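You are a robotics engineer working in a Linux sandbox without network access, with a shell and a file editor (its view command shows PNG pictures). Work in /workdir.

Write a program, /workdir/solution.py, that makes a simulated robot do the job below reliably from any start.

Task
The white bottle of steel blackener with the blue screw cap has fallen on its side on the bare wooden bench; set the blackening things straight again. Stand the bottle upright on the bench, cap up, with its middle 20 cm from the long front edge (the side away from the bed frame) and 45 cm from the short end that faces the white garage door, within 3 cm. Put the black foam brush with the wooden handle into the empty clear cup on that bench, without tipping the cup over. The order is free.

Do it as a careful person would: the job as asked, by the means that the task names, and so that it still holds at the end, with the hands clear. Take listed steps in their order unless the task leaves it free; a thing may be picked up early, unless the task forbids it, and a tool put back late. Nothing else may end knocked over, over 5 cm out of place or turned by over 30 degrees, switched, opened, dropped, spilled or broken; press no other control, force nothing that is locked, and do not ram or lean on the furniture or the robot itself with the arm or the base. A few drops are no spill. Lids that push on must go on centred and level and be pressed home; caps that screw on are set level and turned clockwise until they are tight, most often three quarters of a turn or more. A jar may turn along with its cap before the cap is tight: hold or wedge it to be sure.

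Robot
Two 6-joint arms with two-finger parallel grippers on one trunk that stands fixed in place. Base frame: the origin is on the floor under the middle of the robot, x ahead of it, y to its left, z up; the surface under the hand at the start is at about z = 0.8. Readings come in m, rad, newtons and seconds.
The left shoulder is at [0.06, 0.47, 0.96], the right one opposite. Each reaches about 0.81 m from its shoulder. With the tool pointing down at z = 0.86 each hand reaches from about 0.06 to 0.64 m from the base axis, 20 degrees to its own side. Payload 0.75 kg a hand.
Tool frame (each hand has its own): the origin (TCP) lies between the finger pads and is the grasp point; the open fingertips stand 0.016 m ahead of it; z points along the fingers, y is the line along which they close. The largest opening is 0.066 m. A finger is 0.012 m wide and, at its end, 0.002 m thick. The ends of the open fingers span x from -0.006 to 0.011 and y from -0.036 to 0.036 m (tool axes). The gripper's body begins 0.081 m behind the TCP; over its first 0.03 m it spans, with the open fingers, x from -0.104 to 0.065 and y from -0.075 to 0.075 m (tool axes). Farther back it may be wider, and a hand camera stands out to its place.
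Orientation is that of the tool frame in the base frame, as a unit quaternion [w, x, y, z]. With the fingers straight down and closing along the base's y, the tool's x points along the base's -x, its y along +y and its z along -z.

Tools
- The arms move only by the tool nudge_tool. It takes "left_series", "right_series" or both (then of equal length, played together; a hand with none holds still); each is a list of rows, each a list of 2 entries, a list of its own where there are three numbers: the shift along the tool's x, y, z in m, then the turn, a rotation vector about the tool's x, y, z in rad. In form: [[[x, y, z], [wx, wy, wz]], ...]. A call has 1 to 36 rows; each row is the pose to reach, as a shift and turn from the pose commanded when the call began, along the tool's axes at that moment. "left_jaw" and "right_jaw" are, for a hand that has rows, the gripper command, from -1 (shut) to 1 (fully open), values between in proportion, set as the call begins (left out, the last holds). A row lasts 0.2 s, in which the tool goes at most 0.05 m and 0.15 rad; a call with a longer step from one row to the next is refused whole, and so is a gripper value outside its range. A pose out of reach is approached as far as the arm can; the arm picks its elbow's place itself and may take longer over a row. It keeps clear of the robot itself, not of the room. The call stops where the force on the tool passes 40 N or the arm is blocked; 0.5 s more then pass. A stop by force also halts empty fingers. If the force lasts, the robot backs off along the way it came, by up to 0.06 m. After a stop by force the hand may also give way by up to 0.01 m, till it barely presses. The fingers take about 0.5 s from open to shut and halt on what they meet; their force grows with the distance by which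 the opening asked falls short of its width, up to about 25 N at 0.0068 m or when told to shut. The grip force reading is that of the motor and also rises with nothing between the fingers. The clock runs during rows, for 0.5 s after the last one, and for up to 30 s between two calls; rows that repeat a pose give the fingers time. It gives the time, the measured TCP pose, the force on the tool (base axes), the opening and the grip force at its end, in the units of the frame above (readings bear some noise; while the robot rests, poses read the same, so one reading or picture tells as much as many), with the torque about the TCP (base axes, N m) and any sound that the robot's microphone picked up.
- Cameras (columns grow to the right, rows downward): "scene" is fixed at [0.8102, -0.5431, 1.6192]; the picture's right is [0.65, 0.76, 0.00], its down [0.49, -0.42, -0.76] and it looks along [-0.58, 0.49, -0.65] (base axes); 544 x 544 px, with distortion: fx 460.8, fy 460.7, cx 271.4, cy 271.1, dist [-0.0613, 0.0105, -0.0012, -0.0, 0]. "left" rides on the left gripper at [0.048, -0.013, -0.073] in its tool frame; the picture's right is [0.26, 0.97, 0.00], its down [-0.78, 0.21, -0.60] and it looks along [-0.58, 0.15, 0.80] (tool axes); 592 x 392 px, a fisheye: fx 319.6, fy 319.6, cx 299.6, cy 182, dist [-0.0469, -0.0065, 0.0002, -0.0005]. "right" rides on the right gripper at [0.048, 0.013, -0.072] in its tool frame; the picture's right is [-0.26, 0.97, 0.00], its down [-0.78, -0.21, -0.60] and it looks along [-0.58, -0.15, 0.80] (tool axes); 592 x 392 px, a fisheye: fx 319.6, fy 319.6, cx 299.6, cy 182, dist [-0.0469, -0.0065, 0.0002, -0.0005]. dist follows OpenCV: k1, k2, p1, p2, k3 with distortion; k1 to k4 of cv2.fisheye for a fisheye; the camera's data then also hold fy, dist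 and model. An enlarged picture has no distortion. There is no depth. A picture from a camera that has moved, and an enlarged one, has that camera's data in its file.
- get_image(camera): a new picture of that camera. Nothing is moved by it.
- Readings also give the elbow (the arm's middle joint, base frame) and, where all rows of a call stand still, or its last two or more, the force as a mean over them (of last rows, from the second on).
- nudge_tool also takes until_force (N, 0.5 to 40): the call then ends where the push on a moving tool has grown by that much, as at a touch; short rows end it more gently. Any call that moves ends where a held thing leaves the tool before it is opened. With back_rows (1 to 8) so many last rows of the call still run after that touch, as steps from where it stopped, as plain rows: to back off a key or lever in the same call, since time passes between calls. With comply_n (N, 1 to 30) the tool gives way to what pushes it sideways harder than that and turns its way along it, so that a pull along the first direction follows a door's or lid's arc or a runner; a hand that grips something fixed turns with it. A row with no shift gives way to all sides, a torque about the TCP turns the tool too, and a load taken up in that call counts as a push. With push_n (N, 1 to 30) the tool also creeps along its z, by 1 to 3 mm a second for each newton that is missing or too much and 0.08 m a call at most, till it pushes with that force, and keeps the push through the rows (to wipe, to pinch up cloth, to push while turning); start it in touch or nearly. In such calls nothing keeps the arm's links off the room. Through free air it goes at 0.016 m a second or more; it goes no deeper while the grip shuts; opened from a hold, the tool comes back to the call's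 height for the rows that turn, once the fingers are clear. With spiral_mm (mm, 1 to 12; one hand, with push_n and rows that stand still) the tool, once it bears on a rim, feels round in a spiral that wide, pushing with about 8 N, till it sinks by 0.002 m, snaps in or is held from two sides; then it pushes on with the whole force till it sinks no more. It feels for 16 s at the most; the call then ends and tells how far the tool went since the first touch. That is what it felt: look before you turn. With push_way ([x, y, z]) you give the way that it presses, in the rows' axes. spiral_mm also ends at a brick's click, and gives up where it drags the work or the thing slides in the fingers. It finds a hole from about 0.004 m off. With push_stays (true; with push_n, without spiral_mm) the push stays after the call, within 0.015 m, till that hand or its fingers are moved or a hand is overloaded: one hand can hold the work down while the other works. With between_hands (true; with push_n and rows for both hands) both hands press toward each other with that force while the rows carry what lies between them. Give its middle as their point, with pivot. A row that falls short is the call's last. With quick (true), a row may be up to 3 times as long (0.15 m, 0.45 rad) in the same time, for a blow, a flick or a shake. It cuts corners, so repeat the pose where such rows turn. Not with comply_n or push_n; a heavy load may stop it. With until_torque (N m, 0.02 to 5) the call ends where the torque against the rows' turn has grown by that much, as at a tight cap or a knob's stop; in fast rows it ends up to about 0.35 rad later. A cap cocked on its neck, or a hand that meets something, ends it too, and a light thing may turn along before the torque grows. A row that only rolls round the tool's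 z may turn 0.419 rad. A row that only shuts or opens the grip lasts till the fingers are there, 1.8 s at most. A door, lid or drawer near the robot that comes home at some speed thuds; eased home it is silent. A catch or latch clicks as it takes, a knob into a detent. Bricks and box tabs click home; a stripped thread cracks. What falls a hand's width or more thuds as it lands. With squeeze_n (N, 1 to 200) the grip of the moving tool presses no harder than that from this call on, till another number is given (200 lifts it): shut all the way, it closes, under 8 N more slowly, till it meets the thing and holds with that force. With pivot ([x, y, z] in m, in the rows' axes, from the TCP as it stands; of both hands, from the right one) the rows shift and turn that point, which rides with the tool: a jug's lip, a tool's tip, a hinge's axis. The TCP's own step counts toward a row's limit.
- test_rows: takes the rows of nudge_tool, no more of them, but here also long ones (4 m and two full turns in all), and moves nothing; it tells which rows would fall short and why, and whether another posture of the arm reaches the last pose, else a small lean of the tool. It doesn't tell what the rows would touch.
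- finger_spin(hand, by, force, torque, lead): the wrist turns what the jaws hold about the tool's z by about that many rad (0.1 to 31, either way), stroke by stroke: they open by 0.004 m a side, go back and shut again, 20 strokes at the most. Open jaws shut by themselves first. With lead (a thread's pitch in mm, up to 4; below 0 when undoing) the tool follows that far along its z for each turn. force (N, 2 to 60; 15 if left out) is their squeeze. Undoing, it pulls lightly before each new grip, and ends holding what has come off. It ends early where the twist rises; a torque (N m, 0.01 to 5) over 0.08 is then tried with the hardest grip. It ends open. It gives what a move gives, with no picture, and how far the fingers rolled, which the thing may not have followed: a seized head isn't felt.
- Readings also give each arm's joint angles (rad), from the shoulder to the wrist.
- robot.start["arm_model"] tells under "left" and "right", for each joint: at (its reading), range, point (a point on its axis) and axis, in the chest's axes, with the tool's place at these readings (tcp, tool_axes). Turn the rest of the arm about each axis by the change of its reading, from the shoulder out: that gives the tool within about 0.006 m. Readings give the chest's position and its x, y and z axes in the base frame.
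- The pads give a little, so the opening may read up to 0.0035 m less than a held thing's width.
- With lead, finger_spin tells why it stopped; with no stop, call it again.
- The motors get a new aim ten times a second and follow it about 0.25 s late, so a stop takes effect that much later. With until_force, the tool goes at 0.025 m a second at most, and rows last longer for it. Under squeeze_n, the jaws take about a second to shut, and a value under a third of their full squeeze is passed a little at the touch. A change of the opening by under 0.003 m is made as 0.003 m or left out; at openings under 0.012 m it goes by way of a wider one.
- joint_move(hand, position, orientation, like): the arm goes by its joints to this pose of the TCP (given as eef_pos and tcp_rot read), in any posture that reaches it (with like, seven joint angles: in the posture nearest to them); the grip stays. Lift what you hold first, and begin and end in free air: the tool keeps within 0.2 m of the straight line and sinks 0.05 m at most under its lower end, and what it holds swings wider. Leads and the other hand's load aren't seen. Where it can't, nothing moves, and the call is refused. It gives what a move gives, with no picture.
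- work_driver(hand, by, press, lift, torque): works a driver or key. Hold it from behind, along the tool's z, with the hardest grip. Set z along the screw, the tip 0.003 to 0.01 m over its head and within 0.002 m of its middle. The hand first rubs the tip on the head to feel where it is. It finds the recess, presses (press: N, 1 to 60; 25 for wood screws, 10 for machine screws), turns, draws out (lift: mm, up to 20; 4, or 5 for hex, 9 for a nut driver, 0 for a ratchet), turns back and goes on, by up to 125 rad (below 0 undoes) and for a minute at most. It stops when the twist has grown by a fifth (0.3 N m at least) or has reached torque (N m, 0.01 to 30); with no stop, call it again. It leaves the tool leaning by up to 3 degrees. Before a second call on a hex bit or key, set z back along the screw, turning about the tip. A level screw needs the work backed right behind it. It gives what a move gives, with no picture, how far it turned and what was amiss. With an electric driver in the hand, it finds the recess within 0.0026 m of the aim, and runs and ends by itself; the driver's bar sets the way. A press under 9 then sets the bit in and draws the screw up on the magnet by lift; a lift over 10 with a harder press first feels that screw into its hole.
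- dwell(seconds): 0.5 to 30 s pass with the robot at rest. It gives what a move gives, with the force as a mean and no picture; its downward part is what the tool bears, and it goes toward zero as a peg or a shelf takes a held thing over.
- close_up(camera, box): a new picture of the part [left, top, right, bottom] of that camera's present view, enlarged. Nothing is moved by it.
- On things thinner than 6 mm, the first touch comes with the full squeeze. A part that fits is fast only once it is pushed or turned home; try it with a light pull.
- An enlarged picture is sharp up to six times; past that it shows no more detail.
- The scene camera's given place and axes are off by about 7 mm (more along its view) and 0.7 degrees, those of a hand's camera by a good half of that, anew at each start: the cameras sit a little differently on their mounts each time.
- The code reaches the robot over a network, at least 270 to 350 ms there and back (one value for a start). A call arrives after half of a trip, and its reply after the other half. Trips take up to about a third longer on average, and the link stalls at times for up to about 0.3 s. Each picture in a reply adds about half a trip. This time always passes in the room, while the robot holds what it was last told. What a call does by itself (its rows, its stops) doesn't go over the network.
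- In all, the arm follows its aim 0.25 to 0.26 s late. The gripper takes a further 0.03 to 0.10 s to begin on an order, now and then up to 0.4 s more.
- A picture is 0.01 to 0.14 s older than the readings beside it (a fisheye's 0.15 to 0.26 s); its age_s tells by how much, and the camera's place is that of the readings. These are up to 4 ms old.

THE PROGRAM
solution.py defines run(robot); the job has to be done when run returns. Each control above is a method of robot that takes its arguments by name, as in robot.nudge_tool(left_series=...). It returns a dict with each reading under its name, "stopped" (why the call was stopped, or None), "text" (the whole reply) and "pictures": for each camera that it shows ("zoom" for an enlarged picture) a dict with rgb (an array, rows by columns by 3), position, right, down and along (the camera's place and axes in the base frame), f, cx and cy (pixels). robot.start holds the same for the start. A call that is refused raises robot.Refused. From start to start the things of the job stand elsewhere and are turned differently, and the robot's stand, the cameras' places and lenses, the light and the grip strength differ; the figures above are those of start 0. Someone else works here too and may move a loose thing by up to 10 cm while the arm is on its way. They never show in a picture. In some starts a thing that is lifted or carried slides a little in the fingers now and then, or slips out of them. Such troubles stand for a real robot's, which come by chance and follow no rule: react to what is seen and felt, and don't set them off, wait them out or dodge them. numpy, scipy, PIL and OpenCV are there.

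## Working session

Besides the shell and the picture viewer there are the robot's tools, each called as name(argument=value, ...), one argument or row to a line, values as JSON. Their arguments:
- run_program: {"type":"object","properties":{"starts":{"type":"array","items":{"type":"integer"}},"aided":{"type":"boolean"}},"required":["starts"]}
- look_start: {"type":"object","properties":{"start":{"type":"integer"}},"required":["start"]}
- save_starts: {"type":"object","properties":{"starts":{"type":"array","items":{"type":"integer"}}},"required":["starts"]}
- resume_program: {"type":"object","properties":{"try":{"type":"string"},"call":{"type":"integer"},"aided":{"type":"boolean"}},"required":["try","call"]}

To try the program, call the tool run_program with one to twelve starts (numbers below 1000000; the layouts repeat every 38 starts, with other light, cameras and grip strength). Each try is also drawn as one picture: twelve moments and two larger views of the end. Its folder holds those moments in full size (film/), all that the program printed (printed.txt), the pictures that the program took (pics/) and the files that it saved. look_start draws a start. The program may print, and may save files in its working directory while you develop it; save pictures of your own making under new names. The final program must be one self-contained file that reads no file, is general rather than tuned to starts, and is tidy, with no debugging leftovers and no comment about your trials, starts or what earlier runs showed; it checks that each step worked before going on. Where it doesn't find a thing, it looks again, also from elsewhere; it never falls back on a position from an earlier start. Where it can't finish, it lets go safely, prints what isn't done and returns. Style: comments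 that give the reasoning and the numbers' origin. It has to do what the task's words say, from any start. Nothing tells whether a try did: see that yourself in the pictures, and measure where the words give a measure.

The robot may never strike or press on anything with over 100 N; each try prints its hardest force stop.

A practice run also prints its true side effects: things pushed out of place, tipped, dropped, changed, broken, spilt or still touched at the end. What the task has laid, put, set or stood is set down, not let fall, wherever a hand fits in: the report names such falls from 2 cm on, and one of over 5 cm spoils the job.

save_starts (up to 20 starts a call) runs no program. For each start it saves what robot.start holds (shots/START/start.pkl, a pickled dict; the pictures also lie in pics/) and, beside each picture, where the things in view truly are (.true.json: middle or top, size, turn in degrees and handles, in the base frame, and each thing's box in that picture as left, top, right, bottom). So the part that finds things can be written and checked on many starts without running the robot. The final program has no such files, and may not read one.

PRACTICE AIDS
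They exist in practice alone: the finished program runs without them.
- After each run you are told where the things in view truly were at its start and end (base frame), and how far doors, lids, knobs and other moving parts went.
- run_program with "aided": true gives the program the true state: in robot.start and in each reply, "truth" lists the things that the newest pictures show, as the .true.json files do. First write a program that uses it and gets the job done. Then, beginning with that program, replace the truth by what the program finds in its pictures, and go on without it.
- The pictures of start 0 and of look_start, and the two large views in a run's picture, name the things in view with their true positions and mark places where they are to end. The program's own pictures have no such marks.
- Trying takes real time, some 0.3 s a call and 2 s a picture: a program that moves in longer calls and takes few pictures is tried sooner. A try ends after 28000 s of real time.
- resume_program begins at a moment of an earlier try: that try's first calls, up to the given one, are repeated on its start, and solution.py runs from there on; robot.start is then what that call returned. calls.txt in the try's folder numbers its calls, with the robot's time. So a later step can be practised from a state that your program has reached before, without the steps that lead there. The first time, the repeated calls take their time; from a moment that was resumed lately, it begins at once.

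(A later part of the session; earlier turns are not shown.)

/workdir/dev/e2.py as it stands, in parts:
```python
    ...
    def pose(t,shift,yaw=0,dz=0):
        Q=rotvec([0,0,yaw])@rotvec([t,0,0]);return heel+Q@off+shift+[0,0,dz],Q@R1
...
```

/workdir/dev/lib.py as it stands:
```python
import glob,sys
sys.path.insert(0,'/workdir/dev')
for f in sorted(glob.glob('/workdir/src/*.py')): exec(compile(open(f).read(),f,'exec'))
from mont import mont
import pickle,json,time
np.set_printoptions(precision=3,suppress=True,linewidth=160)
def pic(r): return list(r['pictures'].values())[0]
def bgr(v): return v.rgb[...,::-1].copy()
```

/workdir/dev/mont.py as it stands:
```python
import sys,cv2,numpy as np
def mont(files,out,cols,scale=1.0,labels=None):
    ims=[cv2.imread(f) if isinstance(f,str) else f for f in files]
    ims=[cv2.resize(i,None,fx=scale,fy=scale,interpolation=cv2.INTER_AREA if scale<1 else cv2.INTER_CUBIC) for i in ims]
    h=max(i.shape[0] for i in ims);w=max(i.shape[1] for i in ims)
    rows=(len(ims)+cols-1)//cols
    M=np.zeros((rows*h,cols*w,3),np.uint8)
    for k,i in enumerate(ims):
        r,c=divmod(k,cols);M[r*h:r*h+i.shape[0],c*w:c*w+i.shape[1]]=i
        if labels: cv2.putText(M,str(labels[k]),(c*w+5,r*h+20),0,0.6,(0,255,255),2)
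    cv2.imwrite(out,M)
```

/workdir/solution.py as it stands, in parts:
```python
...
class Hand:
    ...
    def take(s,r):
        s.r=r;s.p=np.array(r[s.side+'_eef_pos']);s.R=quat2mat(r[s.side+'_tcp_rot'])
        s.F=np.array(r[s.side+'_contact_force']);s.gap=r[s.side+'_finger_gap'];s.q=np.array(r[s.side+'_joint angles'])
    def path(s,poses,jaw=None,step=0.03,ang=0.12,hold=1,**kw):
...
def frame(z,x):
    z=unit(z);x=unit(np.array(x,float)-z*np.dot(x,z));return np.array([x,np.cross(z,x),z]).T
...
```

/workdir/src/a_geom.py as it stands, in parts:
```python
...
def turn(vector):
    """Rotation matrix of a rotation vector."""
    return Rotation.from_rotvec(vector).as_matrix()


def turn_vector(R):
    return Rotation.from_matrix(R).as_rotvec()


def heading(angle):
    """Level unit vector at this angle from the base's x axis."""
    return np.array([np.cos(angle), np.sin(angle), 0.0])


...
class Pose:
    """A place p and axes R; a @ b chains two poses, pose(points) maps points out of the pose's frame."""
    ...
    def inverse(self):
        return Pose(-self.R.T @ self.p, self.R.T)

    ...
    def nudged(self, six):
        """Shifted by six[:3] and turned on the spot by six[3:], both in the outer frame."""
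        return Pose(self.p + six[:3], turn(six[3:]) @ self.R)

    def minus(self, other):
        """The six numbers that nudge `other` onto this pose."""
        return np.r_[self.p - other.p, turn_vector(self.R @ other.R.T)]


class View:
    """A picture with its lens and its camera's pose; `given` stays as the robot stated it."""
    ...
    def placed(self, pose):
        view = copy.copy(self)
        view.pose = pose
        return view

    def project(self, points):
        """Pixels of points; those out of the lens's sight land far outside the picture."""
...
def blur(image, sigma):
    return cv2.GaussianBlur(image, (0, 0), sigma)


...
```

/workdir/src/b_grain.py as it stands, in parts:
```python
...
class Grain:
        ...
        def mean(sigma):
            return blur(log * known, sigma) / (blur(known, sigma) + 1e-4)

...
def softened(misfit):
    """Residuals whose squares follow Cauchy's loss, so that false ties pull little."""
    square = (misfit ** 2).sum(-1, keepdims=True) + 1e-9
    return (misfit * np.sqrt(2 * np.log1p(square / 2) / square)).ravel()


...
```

View /workdir/dev/o.png

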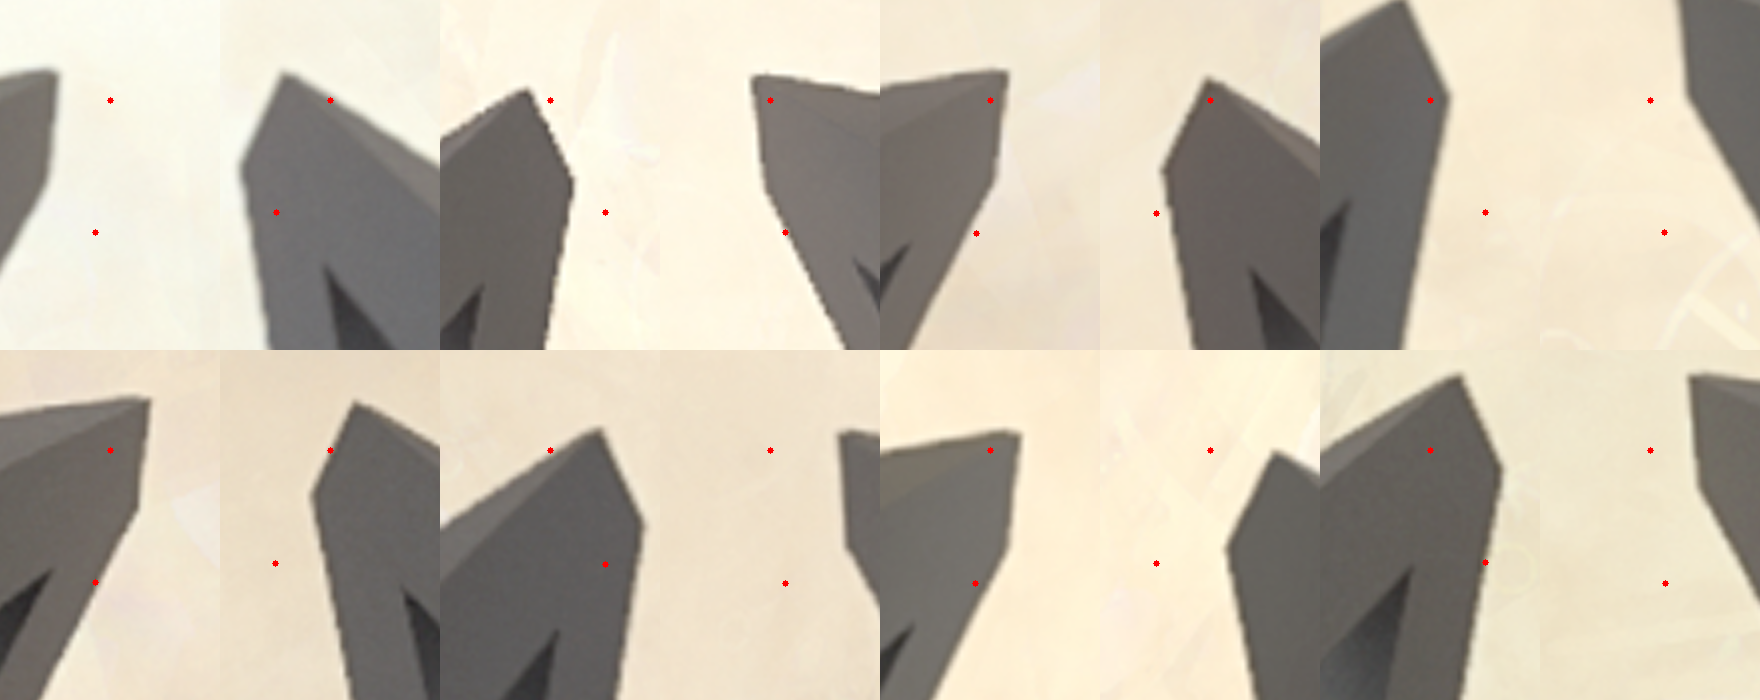

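```bash
cd /workdir/dev; cat > t_tip2.py <<'E'
from lib import *
def qm(q): return Rotation.from_quat([q[1],q[2],q[3],q[0]]).as_matrix()
M={(20,'left'):([0.6,5.2,-3.1],[0.1,0.2,0]),(20,'right'):([0.7,1.7,-0.7],[-0.3,0.1,0]),(6,'left'):([0.3,0.7,-3],[-0.2,0.2,0]),(6,'right'):([-7.3,-2.7,3],[0.1,-0.4,-0.1]),
(14,'left'):([-1.5,-1.1,-6.3],[0,0.3,-0.1]),(14,'right'):([1.7,-4.4,-0.4],[0.5,-0.1,0.1]),(0,'left'):([-1.8,-1.6,5],[0.2,0,-0.1]),(0,'right'):([-2.9,-2.1,-1.8],[0.7,-0.1,0])}
def apex(I,v,sy):
    u=np.round(v.project([0.006,sy*0.033,0.016])).astype(int)
    c=I[u[1]-45:u[1]+46,u[0]-45:u[0]+46]
    c=cv2.resize(c,None,fx=4,fy=4,interpolation=cv2.INTER_CUBIC)
    m=c<(np.percentile(c,5)+np.percentile(c,95))/2
    j,i=np.nonzero(m);k=np.argmax(-sy*0.5*i-0.85*j)
    return u-45+(np.array([i[k],j[k]])-1.5)/4
obs=[]
for s in [20,6,14,0]:
    log=pickle.load(open(f'/workdir/runs/007_start{s}/log.pkl','rb'))
    for c in('left','right'):
        R=[r for r in log[6:] if r['cam']==c];V=[View(pic(r)) for r in R]
        ms=[Pose(r['move'][c+'_eef_pos'],qm(r['move'][c+'_tcp_rot'])).inverse()@v.given for r,v in zip(R,V)]
        v=V[0].placed(ms[0])
        I=np.percentile(np.array([x.rgb.mean(2) for x in V]),80,axis=0).astype(np.float32)
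        dp,dr=M[s,c];Q=turn(np.radians(dr))
        fitted=v.placed(Pose(v.pose.p+np.array(dp)/1e3,Q@v.pose.R))
        obs.append((s,c,v,fitted,[apex(I,v,sy) for sy in(-1,1)]))
        print(s,c,np.mean([m.p for m in ms],0)*1e3,np.std([m.p for m in ms],0)*1e3)
def f(x):return np.ravel([[o[3].project([x[0],sy*x[1],x[2]])-o[4][k] for k,sy in enumerate((-1,1))] for o in obs])
r=least_squares(f,[0.006,0.033,0.016]);print(r.x*1e3,r.fun.reshape(-1,4))
for tip in(r.x,[0.0065,0.033,0.016]):
  for s,c,v,fi,a in obs:
    g=lambda d:np.ravel([v.placed(Pose(v.pose.p+d,fi.pose.R)).project([tip[0],sy*tip[1],tip[2]])-a[k] for k,sy in enumerate((-1,1))])
    q=least_squares(g,np.zeros(3));print(s,c,q.x*1e3-M[s,c][0],q.fun)
E
python3 t_tip2.py
```

```text
20 left [ 48.412 -12.593 -72.839] [0.456 0.485 0.213]
20 right [ 47.923  13.098 -72.286] [0.659 0.439 0.244]
6 left [ 48.401 -12.574 -72.876] [0.615 0.612 0.282]
6 right [ 48.102  13.112 -72.212] [0.672 0.443 0.306]
14 left [ 47.9   -12.806 -72.92 ] [0.468 0.541 0.235]
14 right [ 48.036  12.692 -72.202] [0.468 0.702 0.324]
0 left [ 48.284 -12.519 -72.744] [0.479 0.357 0.265]
0 right [ 48.108  12.891 -72.166] [0.474 0.596 0.356]
[ 8.359 32.862 15.05 ] [[ 1.55  -2.023 -1.004 -3.304]
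 [-1.78   1.651 -3.05   3.414]
 [-4.148 -0.235 -1.066 -2.93 ]
 [-1.199  2.629  1.225  2.515]
 [-0.223 -1.89  -3.731 -2.634]
 [ 0.891  0.053 -1.32  -0.212]
 [-4.669  0.295 -1.346  0.518]
 [-4.542  0.284 -3.062  0.367]]
20 left [ 0.145 -0.032  1.728] [-0.068  0.377  0.111 -0.391]
20 right [-0.802 -1.071  0.237] [-0.22  -0.754  0.136  0.705]
6 left [ 0.71  -1.147 -0.836] [-0.27   1.469  0.443 -1.553]
6 right [-0.256 -0.095 -1.348] [-0.053 -0.171  0.028  0.163]
14 left [-0.323 -0.633  2.227] [ 0.023 -0.119 -0.039  0.127]
14 right [-0.418 -0.139  0.958] [ 0.099  0.359 -0.061 -0.345]
0 left [ 0.248 -1.093 -1.308] [-0.016  0.084  0.027 -0.09 ]
0 right [ 0.524 -1.201 -0.797] [-0.13  -0.446  0.073  0.426]
20 left [-1.545 -0.065  2.302] [-0.068  0.377  0.111 -0.391]
20 right [-2.491 -1.012  0.82 ] [-0.22  -0.754  0.136  0.705]
6 left [-0.979 -1.198 -0.269] [-0.27   1.469  0.443 -1.553]
6 right [-1.975 -0.054 -0.755] [-0.053 -0.171  0.028  0.163]
14 left [-2.024 -0.691  2.791] [ 0.023 -0.119 -0.039  0.127]
14 right [-2.107 -0.108  1.544] [ 0.099  0.359 -0.061 -0.345]
0 left [-1.453 -1.155 -0.711] [-0.016  0.084  0.027 -0.09 ]
0 right [-1.179 -1.158 -0.223] [-0.13  -0.446  0.073  0.426]
```

```bash
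cd /workdir; cat > src/c_arm.py <<'E'


# --------------------------------------------------------------------- arms

OPEN = 0.066                       # widest opening of the fingers, m
# Angles used here: azimuth, lean of the upper arm, elbow, forearm roll, wrist bend, wrist twist.
# The limits lie inside the joints' ranges, and keep the elbow and wrist off their straight
# (singular) postures, where the robot could pick another posture than the planned one.
LOW = np.array([-1.9, -0.85, 0.35, -2.0, 0.30, -2.92])
HIGH = np.array([1.9, 1.25, 2.60, 2.0, 2.12, 2.92])
# Corner of a fingertip that is nearest the hand's camera, in tool axes (text and pictures).
TIP_CORNER = np.array([0.0084, OPEN / 2, 0.0155])


def about(axis, angles):
    """Stack of rotations about y (axis 1) or z (axis 2)."""
    i, j = (2, 0) if axis == 1 else (0, 1)
    R = np.zeros(np.shape(angles) + (3, 3))
    R[..., axis, axis] = 1
    R[..., i, i] = R[..., j, j] = np.cos(angles)
    R[..., j, i] = np.sin(angles)
    R[..., i, j] = -R[..., j, i]
    return R


def between(a, b, step=0.04):
    """Straight way from angles a to angles b, without a."""
    n = int(np.abs(b - a).max() / step) + 1
    return a + (b - a) * (np.arange(1, n + 1) / n)[:, None]


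class Arm:
    """One arm. Its `q` and `tool` are the real ones: the readings corrected by the calibration."""

    def __init__(self, robot, side):
        self.robot, self.side, self.sign = robot, side, 1 if side == "left" else -1
        model, chest = robot.start["arm_model"][side], np.array(robot.start["chest position"])
        shoulder, elbow, wrist = (chest + model["point"][k] for k in (1, 3, 5))
        self.shoulder = shoulder
        self.links = np.linalg.norm(np.diff([shoulder, elbow, wrist, chest + model["tcp"]], axis=0), axis=1)
        self.offsets = np.zeros(6)                    # real minus read angles
        self.to_tool = Pose(np.zeros(3), np.eye(3))   # real tool in the frame at the chain's end
        self.to_camera = None
        self.fixes = []                               # (read angles, registered view)
        self.note(robot.start)
        self.command = self.read
        self.stated_mount = self.read.inverse() @ View(robot.start["pictures"][side]).given

    def note(self, reply):
        w, x, y, z = reply[self.side + "_tcp_rot"]
        self.read = Pose(reply[self.side + "_eef_pos"], Rotation.from_quat([x, y, z, w]).as_matrix())
        self.gap = reply[self.side + "_finger_gap"]
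        self.force = np.array(reply[self.side + "_contact_force"])

    def chain(self, q):
        """End of the chain (places, axes), elbows and wrists for any stack of angles."""
        q = np.asarray(q, float)
        base = about(2, q[..., 0])
        fore = base @ about(1, q[..., 1] + q[..., 2])
        R = fore @ about(2, q[..., 3]) @ about(1, q[..., 4]) @ about(2, q[..., 5])
        elbow = self.shoulder + self.links[0] * (base @ about(1, q[..., 1]))[..., 2]
        wrist = elbow + self.links[1] * fore[..., 2]
        return wrist + self.links[2] * R[..., 2], R, elbow, wrist

    def solve(self, p, R):
        """Angles for the chain's end at places p with axes R; the elbow's is 0 where out of reach."""
        upper, fore, last = self.links
        w = p - last * R[..., 2] - self.shoulder
        out = np.hypot(w[..., 0], w[..., 1])
        elbow = np.arccos(np.clip((out ** 2 + w[..., 2] ** 2 - upper ** 2 - fore ** 2) / (2 * upper * fore), -1, 1))
        azimuth = np.arctan2(w[..., 1], w[..., 0])
        lean = np.arctan2(out, w[..., 2]) - np.arctan2(fore * np.sin(elbow), upper + fore * np.cos(elbow))
        M = np.swapaxes(about(2, azimuth) @ about(1, lean + elbow), -1, -2) @ R
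        return np.stack([azimuth, lean, elbow, np.arctan2(M[..., 1, 2], M[..., 0, 2]),
                         np.arccos(np.clip(M[..., 2, 2], -1, 1)), np.arctan2(M[..., 2, 1], -M[..., 2, 0])], -1)

    def angles(self, tools):
        """Real angles for a list of real tool poses."""
        back = self.to_tool.inverse()
        R = np.array([t.R for t in tools])
        return self.solve(np.array([t.p for t in tools]) + R @ back.p, R @ back.R)

    def tool_at(self, q):
        return Pose(*self.chain(q)[:2]) @ self.to_tool

    def camera_at(self, q):
        return Pose(*self.chain(q)[:2]) @ (self.to_camera or self.stated_mount)

    @property
    def q(self):
        return self.solve(self.read.p, self.read.R) + self.offsets

    @property
    def tool(self):
        return self.tool_at(self.q)

    def rows_to(self, way, pace):
        """Commanded poses along a way of real angles, at `pace` m and three times as many rad a row."""
        p, R = self.chain(np.vstack([self.solve(self.command.p, self.command.R), way - self.offsets]))[:2]
        turns = np.arccos(np.clip((np.einsum("nij,nij->n", R[1:], R[:-1]) - 1) / 2, -1, 1))
        angles = self.solve(p, R)
        steps = np.maximum(np.linalg.norm(np.diff(p, axis=0), axis=1) / pace, turns / min(0.13, 3 * pace + 0.03))
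        clock = np.r_[0, np.cumsum(np.maximum(steps, np.abs(np.diff(angles, axis=0)).max(1) / 0.16) + 1e-6)]
        n = int(np.ceil(clock[-1] * 1.05))
        times = np.arange(1, n + 1) / n * clock[-1]
        angles = np.stack([np.interp(times, clock, a) for a in angles.T], -1)
        return [Pose(p, R) for p, R in zip(*self.chain(angles)[:2])]


def play(moves, **options):
    """Run {arm: commanded poses} together. Returns why the robot stopped early, or None."""
    length = max(len(poses) for poses in moves.values()) + 1          # the extra row lets the arm catch up
    for first in range(0, length, 36):
        call, ends = dict(options), {}
        for arm, poses in moves.items():
            part = (poses + poses[-1:] * length)[first:min(first + 36, length)]
            steps = [arm.command.inverse() @ pose for pose in part]
            call[arm.side + "_series"] = [[s.p.tolist(), turn_vector(s.R).tolist()] for s in steps]
            ends[arm] = part[-1]
        reply = arm.robot.nudge_tool(**call)
        for arm, end in ends.items():
            arm.note(reply)
            arm.command = arm.read if reply["stopped"] else end      # a stop resets the robot's aim
        if reply["stopped"]:
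            return reply["stopped"]
    return None


def picture(robot, camera, box=None):
    if box is None:
        return View(robot.get_image(camera=camera)["pictures"][camera])
    return View(robot.close_up(camera=camera, box=[int(b) for b in box])["pictures"]["zoom"])


def calibrate(arms, free_map):
    """Fit each arm's joint offsets and camera mount to its registered pictures.

    With free_map the map may also slide, turn and scale on the bench; the returned function
    carries a pose of the old map into the new one.
    """
    middle = np.array([0.4, 0.0, BENCH_Z])
    # Wrist joints bear most of the 2 to 6 degrees; the mount is off by about 4 mm and 0.4 degrees.
    doubt = np.r_[[0.015] * 3, [0.05] * 3, [0.004] * 3, [0.007] * 3]
    map_doubt = np.array([0.02, 0.02, 0.02, 0.01]) * (1 if free_map else 0)

    def carried(x):
        dx, dy, yaw, scale = x[:4] * map_doubt
        Q = turn(UP * yaw)
        return lambda pose: Pose(middle + (dx, dy, 0) + (1 + scale) * Q @ (pose.p - middle), Q @ pose.R)

    def residuals(x):
        out, carry = [x], carried(x)
        for arm, own in zip(arms, x[4:].reshape(-1, 12) * doubt):
            mount = arm.stated_mount.nudged(own[6:])
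            for read, view in arm.fixes:
                miss = (Pose(*arm.chain(read + own[:6])[:2]) @ mount).minus(carry(view.pose))
                # The model follows the registered poses to about 1 mm and 0.15 degrees.
                spread = np.hypot(view.spread, 0.001)
                out.append(softened(miss[None] / np.r_[[spread] * 3, [2.5 * spread] * 3] / 2.5) * 2.5)
        return np.concatenate(out)

    x = least_squares(residuals, np.zeros(4 + 12 * len(arms)), max_nfev=30).x
    carry = carried(x)
    for arm, own in zip(arms, x[4:].reshape(-1, 12) * doubt):
        arm.offsets, arm.to_camera = own[:6], arm.stated_mount.nudged(own[6:])
        arm.fixes = [(read, view.placed(carry(view.pose))) for read, view in arm.fixes]
    return carry


def find_fingers(arm, views):
    """Place the real tool by the corners of the open fingertips in the hand's own pictures.

    Returns the mask of the pixels that the fingers hide.
    """
    # The fingers are dark in every picture, while each spot behind them is bright in some.
    light = np.max([blur(v.rgb.astype(np.float32).mean(2), 0.7) for v in views], axis=0)
    own = views[0].placed(arm.to_camera)
    corners, found = np.array([TIP_CORNER * (1, side, 1) for side in (-1, 1)]), []
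    for corner in corners:
        u, v = np.round(own.project(corner)).astype(int) - 35
        crop = cv2.resize(light[v:v + 71, u:u + 71], None, fx=4, fy=4, interpolation=cv2.INTER_CUBIC)
        rows, columns = np.nonzero(crop <= np.percentile(crop, [3, 80]).mean())
        k = np.argmax(-np.sign(corner[1]) * 0.5 * columns - 0.85 * rows)     # farthest up and inward
        found.append((u + (columns[k] - 1.5) / 4, v + (rows[k] - 1.5) / 4))
    fit = least_squares(lambda d: np.r_[(own.project(corners + d) - found).ravel(), d / 0.004], np.zeros(3))
    if np.abs(fit.fun[:4]).max() < 3 and np.linalg.norm(fit.x) < 0.009:
        arm.to_tool = Pose(fit.x, np.eye(3))
    return light
E
cat > dev/rec.py <<'E'


# ---- development only
import pickle as _pk
class _Rec:
    def __init__(s,robot):
        s.r=robot;s.start=robot.start;s.Refused=robot.Refused;s.log=[('start',{},robot.start)]
    def __getattr__(s,name):
        def f(**k):
            try: r=getattr(s.r,name)(**k)
            except s.Refused as e:
                print('REFUSED',name,e);raise
            s.log.append((name,k,r));return r
        return f
_run=run
def run(robot):
    R=_Rec(robot)
    try:_run(R)
    finally:_pk.dump(R.log,open('log.pkl','wb'))
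E
cat > dev/e4.py <<'E'

SURVEY=[((0.30,0.47,1.16),(0,0,-1),180),
        ((0.26,0.22,1.17),(0.3,0.0,-1),175),
        ((0.40,0.17,1.18),(0.0,-0.15,-1),95),
        ((0.56,0.33,1.15),(0.15,-0.3,-1),65),
        ((0.42,0.27,1.16),(0.25,0.35,-1),-125)]
def run(robot):
    arms=[Arm(robot,s) for s in('left','right')]
    sc=View(robot.start['pictures']['scene'])
    for y in(-0.25,0.05,0.35):
        P=np.array([0.47,y,0.82]);h=0.24*sc.f[0]/np.linalg.norm(P-sc.pose.p);uv=np.clip(sc.project(P),h,543-h)
        picture(robot,'scene',np.r_[uv-h,uv+h])
    for k,(p,z,az) in enumerate(SURVEY):
        mv={}
        for a in arms:
            m=np.array([1,a.sign,1])
            q=a.angles([Pose(m*p,frame(m*z,m*heading(np.radians(az))))])[0]
            if k==0:print(end='')
            mv[a]=a.rows_to(between(a.q,q),0.045)
        st=play(mv)
        if st:print('STOP',st)
        for a in arms:picture(robot,a.side)
        if k in(1,2):picture(robot,'right',[110,0,490,230])
    mv={a:a.rows_to(between(a.q,a.angles([Pose([0.3,0.47*a.sign,1.16],frame([0,0,-1],[-1,0,0]))])[0]),0.045) for a in arms}
    play(mv)
    picture(robot,'scene')
E
cat src/a_*.py src/b_*.py src/c_*.py dev/e4.py dev/rec.py > solution.py
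cd dev; python3 - <<'E'
from lib import *
exec(open('e4.py').read())
class R: start=pickle.load(open('/workdir/shots/0/start.pkl','rb'))
a=Arm(R,'left');print(a.links,a.q)
for p,z,az in SURVEY:print(a.angles([Pose(p,frame(z,heading(np.radians(az))))])[0])
E
```

```text
[0.306 0.3   0.2  ] [ 0.003 -0.141  1.39  -0.002  1.9    0.004]
[ 0.    -0.144  1.385  0.     1.901  0.   ]
[-1.053  0.011  1.236  0.256  1.742 -0.898]
[-0.672  0.701  0.211 -0.138  2.133  0.732]
[-0.174  0.901  0.    -0.289  2.027  1.703]
[-0.699  0.439  0.768  0.435  1.935 -1.503]
```

```bash
cd /workdir/dev; python3 - <<'E'
s=open('e4.py').read()
s=s.replace("((0.40,0.17,1.18),(0.0,-0.15,-1),95)","((0.37,0.17,1.16),(0.15,-0.3,-1),100)").replace("((0.56,0.33,1.15),(0.15,-0.3,-1),65)","((0.52,0.37,1.15),(0.35,-0.3,-1),60)").replace("((0.42,0.27,1.16),(0.25,0.35,-1),-125)","((0.40,0.30,1.15),(0.25,0.35,-1),-125)")
open('e4.py','w').write(s)
from lib import *
exec(open('e4.py').read())
class R: start=pickle.load(open('/workdir/shots/0/start.pkl','rb'))
a=Arm(R,'left')
for p,z,az in SURVEY:print(a.angles([Pose(p,frame(z,heading(np.radians(az))))])[0])
E
cd ..; cat src/a_*.py src/b_*.py src/c_*.py dev/e4.py dev/rec.py > solution.py
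```

```text
[ 0.    -0.144  1.385  0.     1.901  0.   ]
[-1.053  0.011  1.236  0.256  1.742 -0.898]
[-0.712  0.291  0.952 -0.123  1.598  0.677]
[-0.114  0.374  0.903 -0.237  1.502  1.97 ]
[-0.673  0.288  1.012  0.422  1.84  -1.519]
```

run_program(
  starts=[23],
  aided=true,
)

```text
start 23: the program ran to its end; ended at 28 s after 22 calls; force stops 0; side effects: none; picture: runs/008_start23/film.png
truly, at the start (base frame, m): blackener bottle middle [0.473, 0.217, 0.835], turned 1.0 degrees; bare bench top top [0.655, 0.135, 0.8], turned -90.0 degrees; foam brush middle [0.294, -0.103, 0.808], turned -108.0 degrees; mixing cup middle [0.593, -0.023, 0.862], turned -107.0 degrees; levelling foot middle [0.64, 0.13, 1.017], turned -90.0 degrees; steel centre leg middle [0.465, 0.055, 0.9], turned -90.0 degrees; hammer-in insert middle [0.64, 0.13, 0.991], turned -90.0 degrees; bottle cap middle [0.473, 0.296, 0.835], turned 1.0 degrees; hammer-in insert middle [0.58, -0.4, 0.819], turned -83.0 degrees
truly, at the end (base frame, m): blackener bottle middle [0.473, 0.217, 0.835], turned 1.0 degrees; bare bench top top [0.655, 0.135, 0.8], turned -90.0 degrees; foam brush middle [0.294, -0.103, 0.808], turned -108.0 degrees; mixing cup middle [0.593, -0.023, 0.862], turned -107.0 degrees; bottle cap middle [0.473, 0.296, 0.835], turned 1.0 degrees; hammer-in insert middle [0.58, -0.4, 0.819], turned -83.0 degrees
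```

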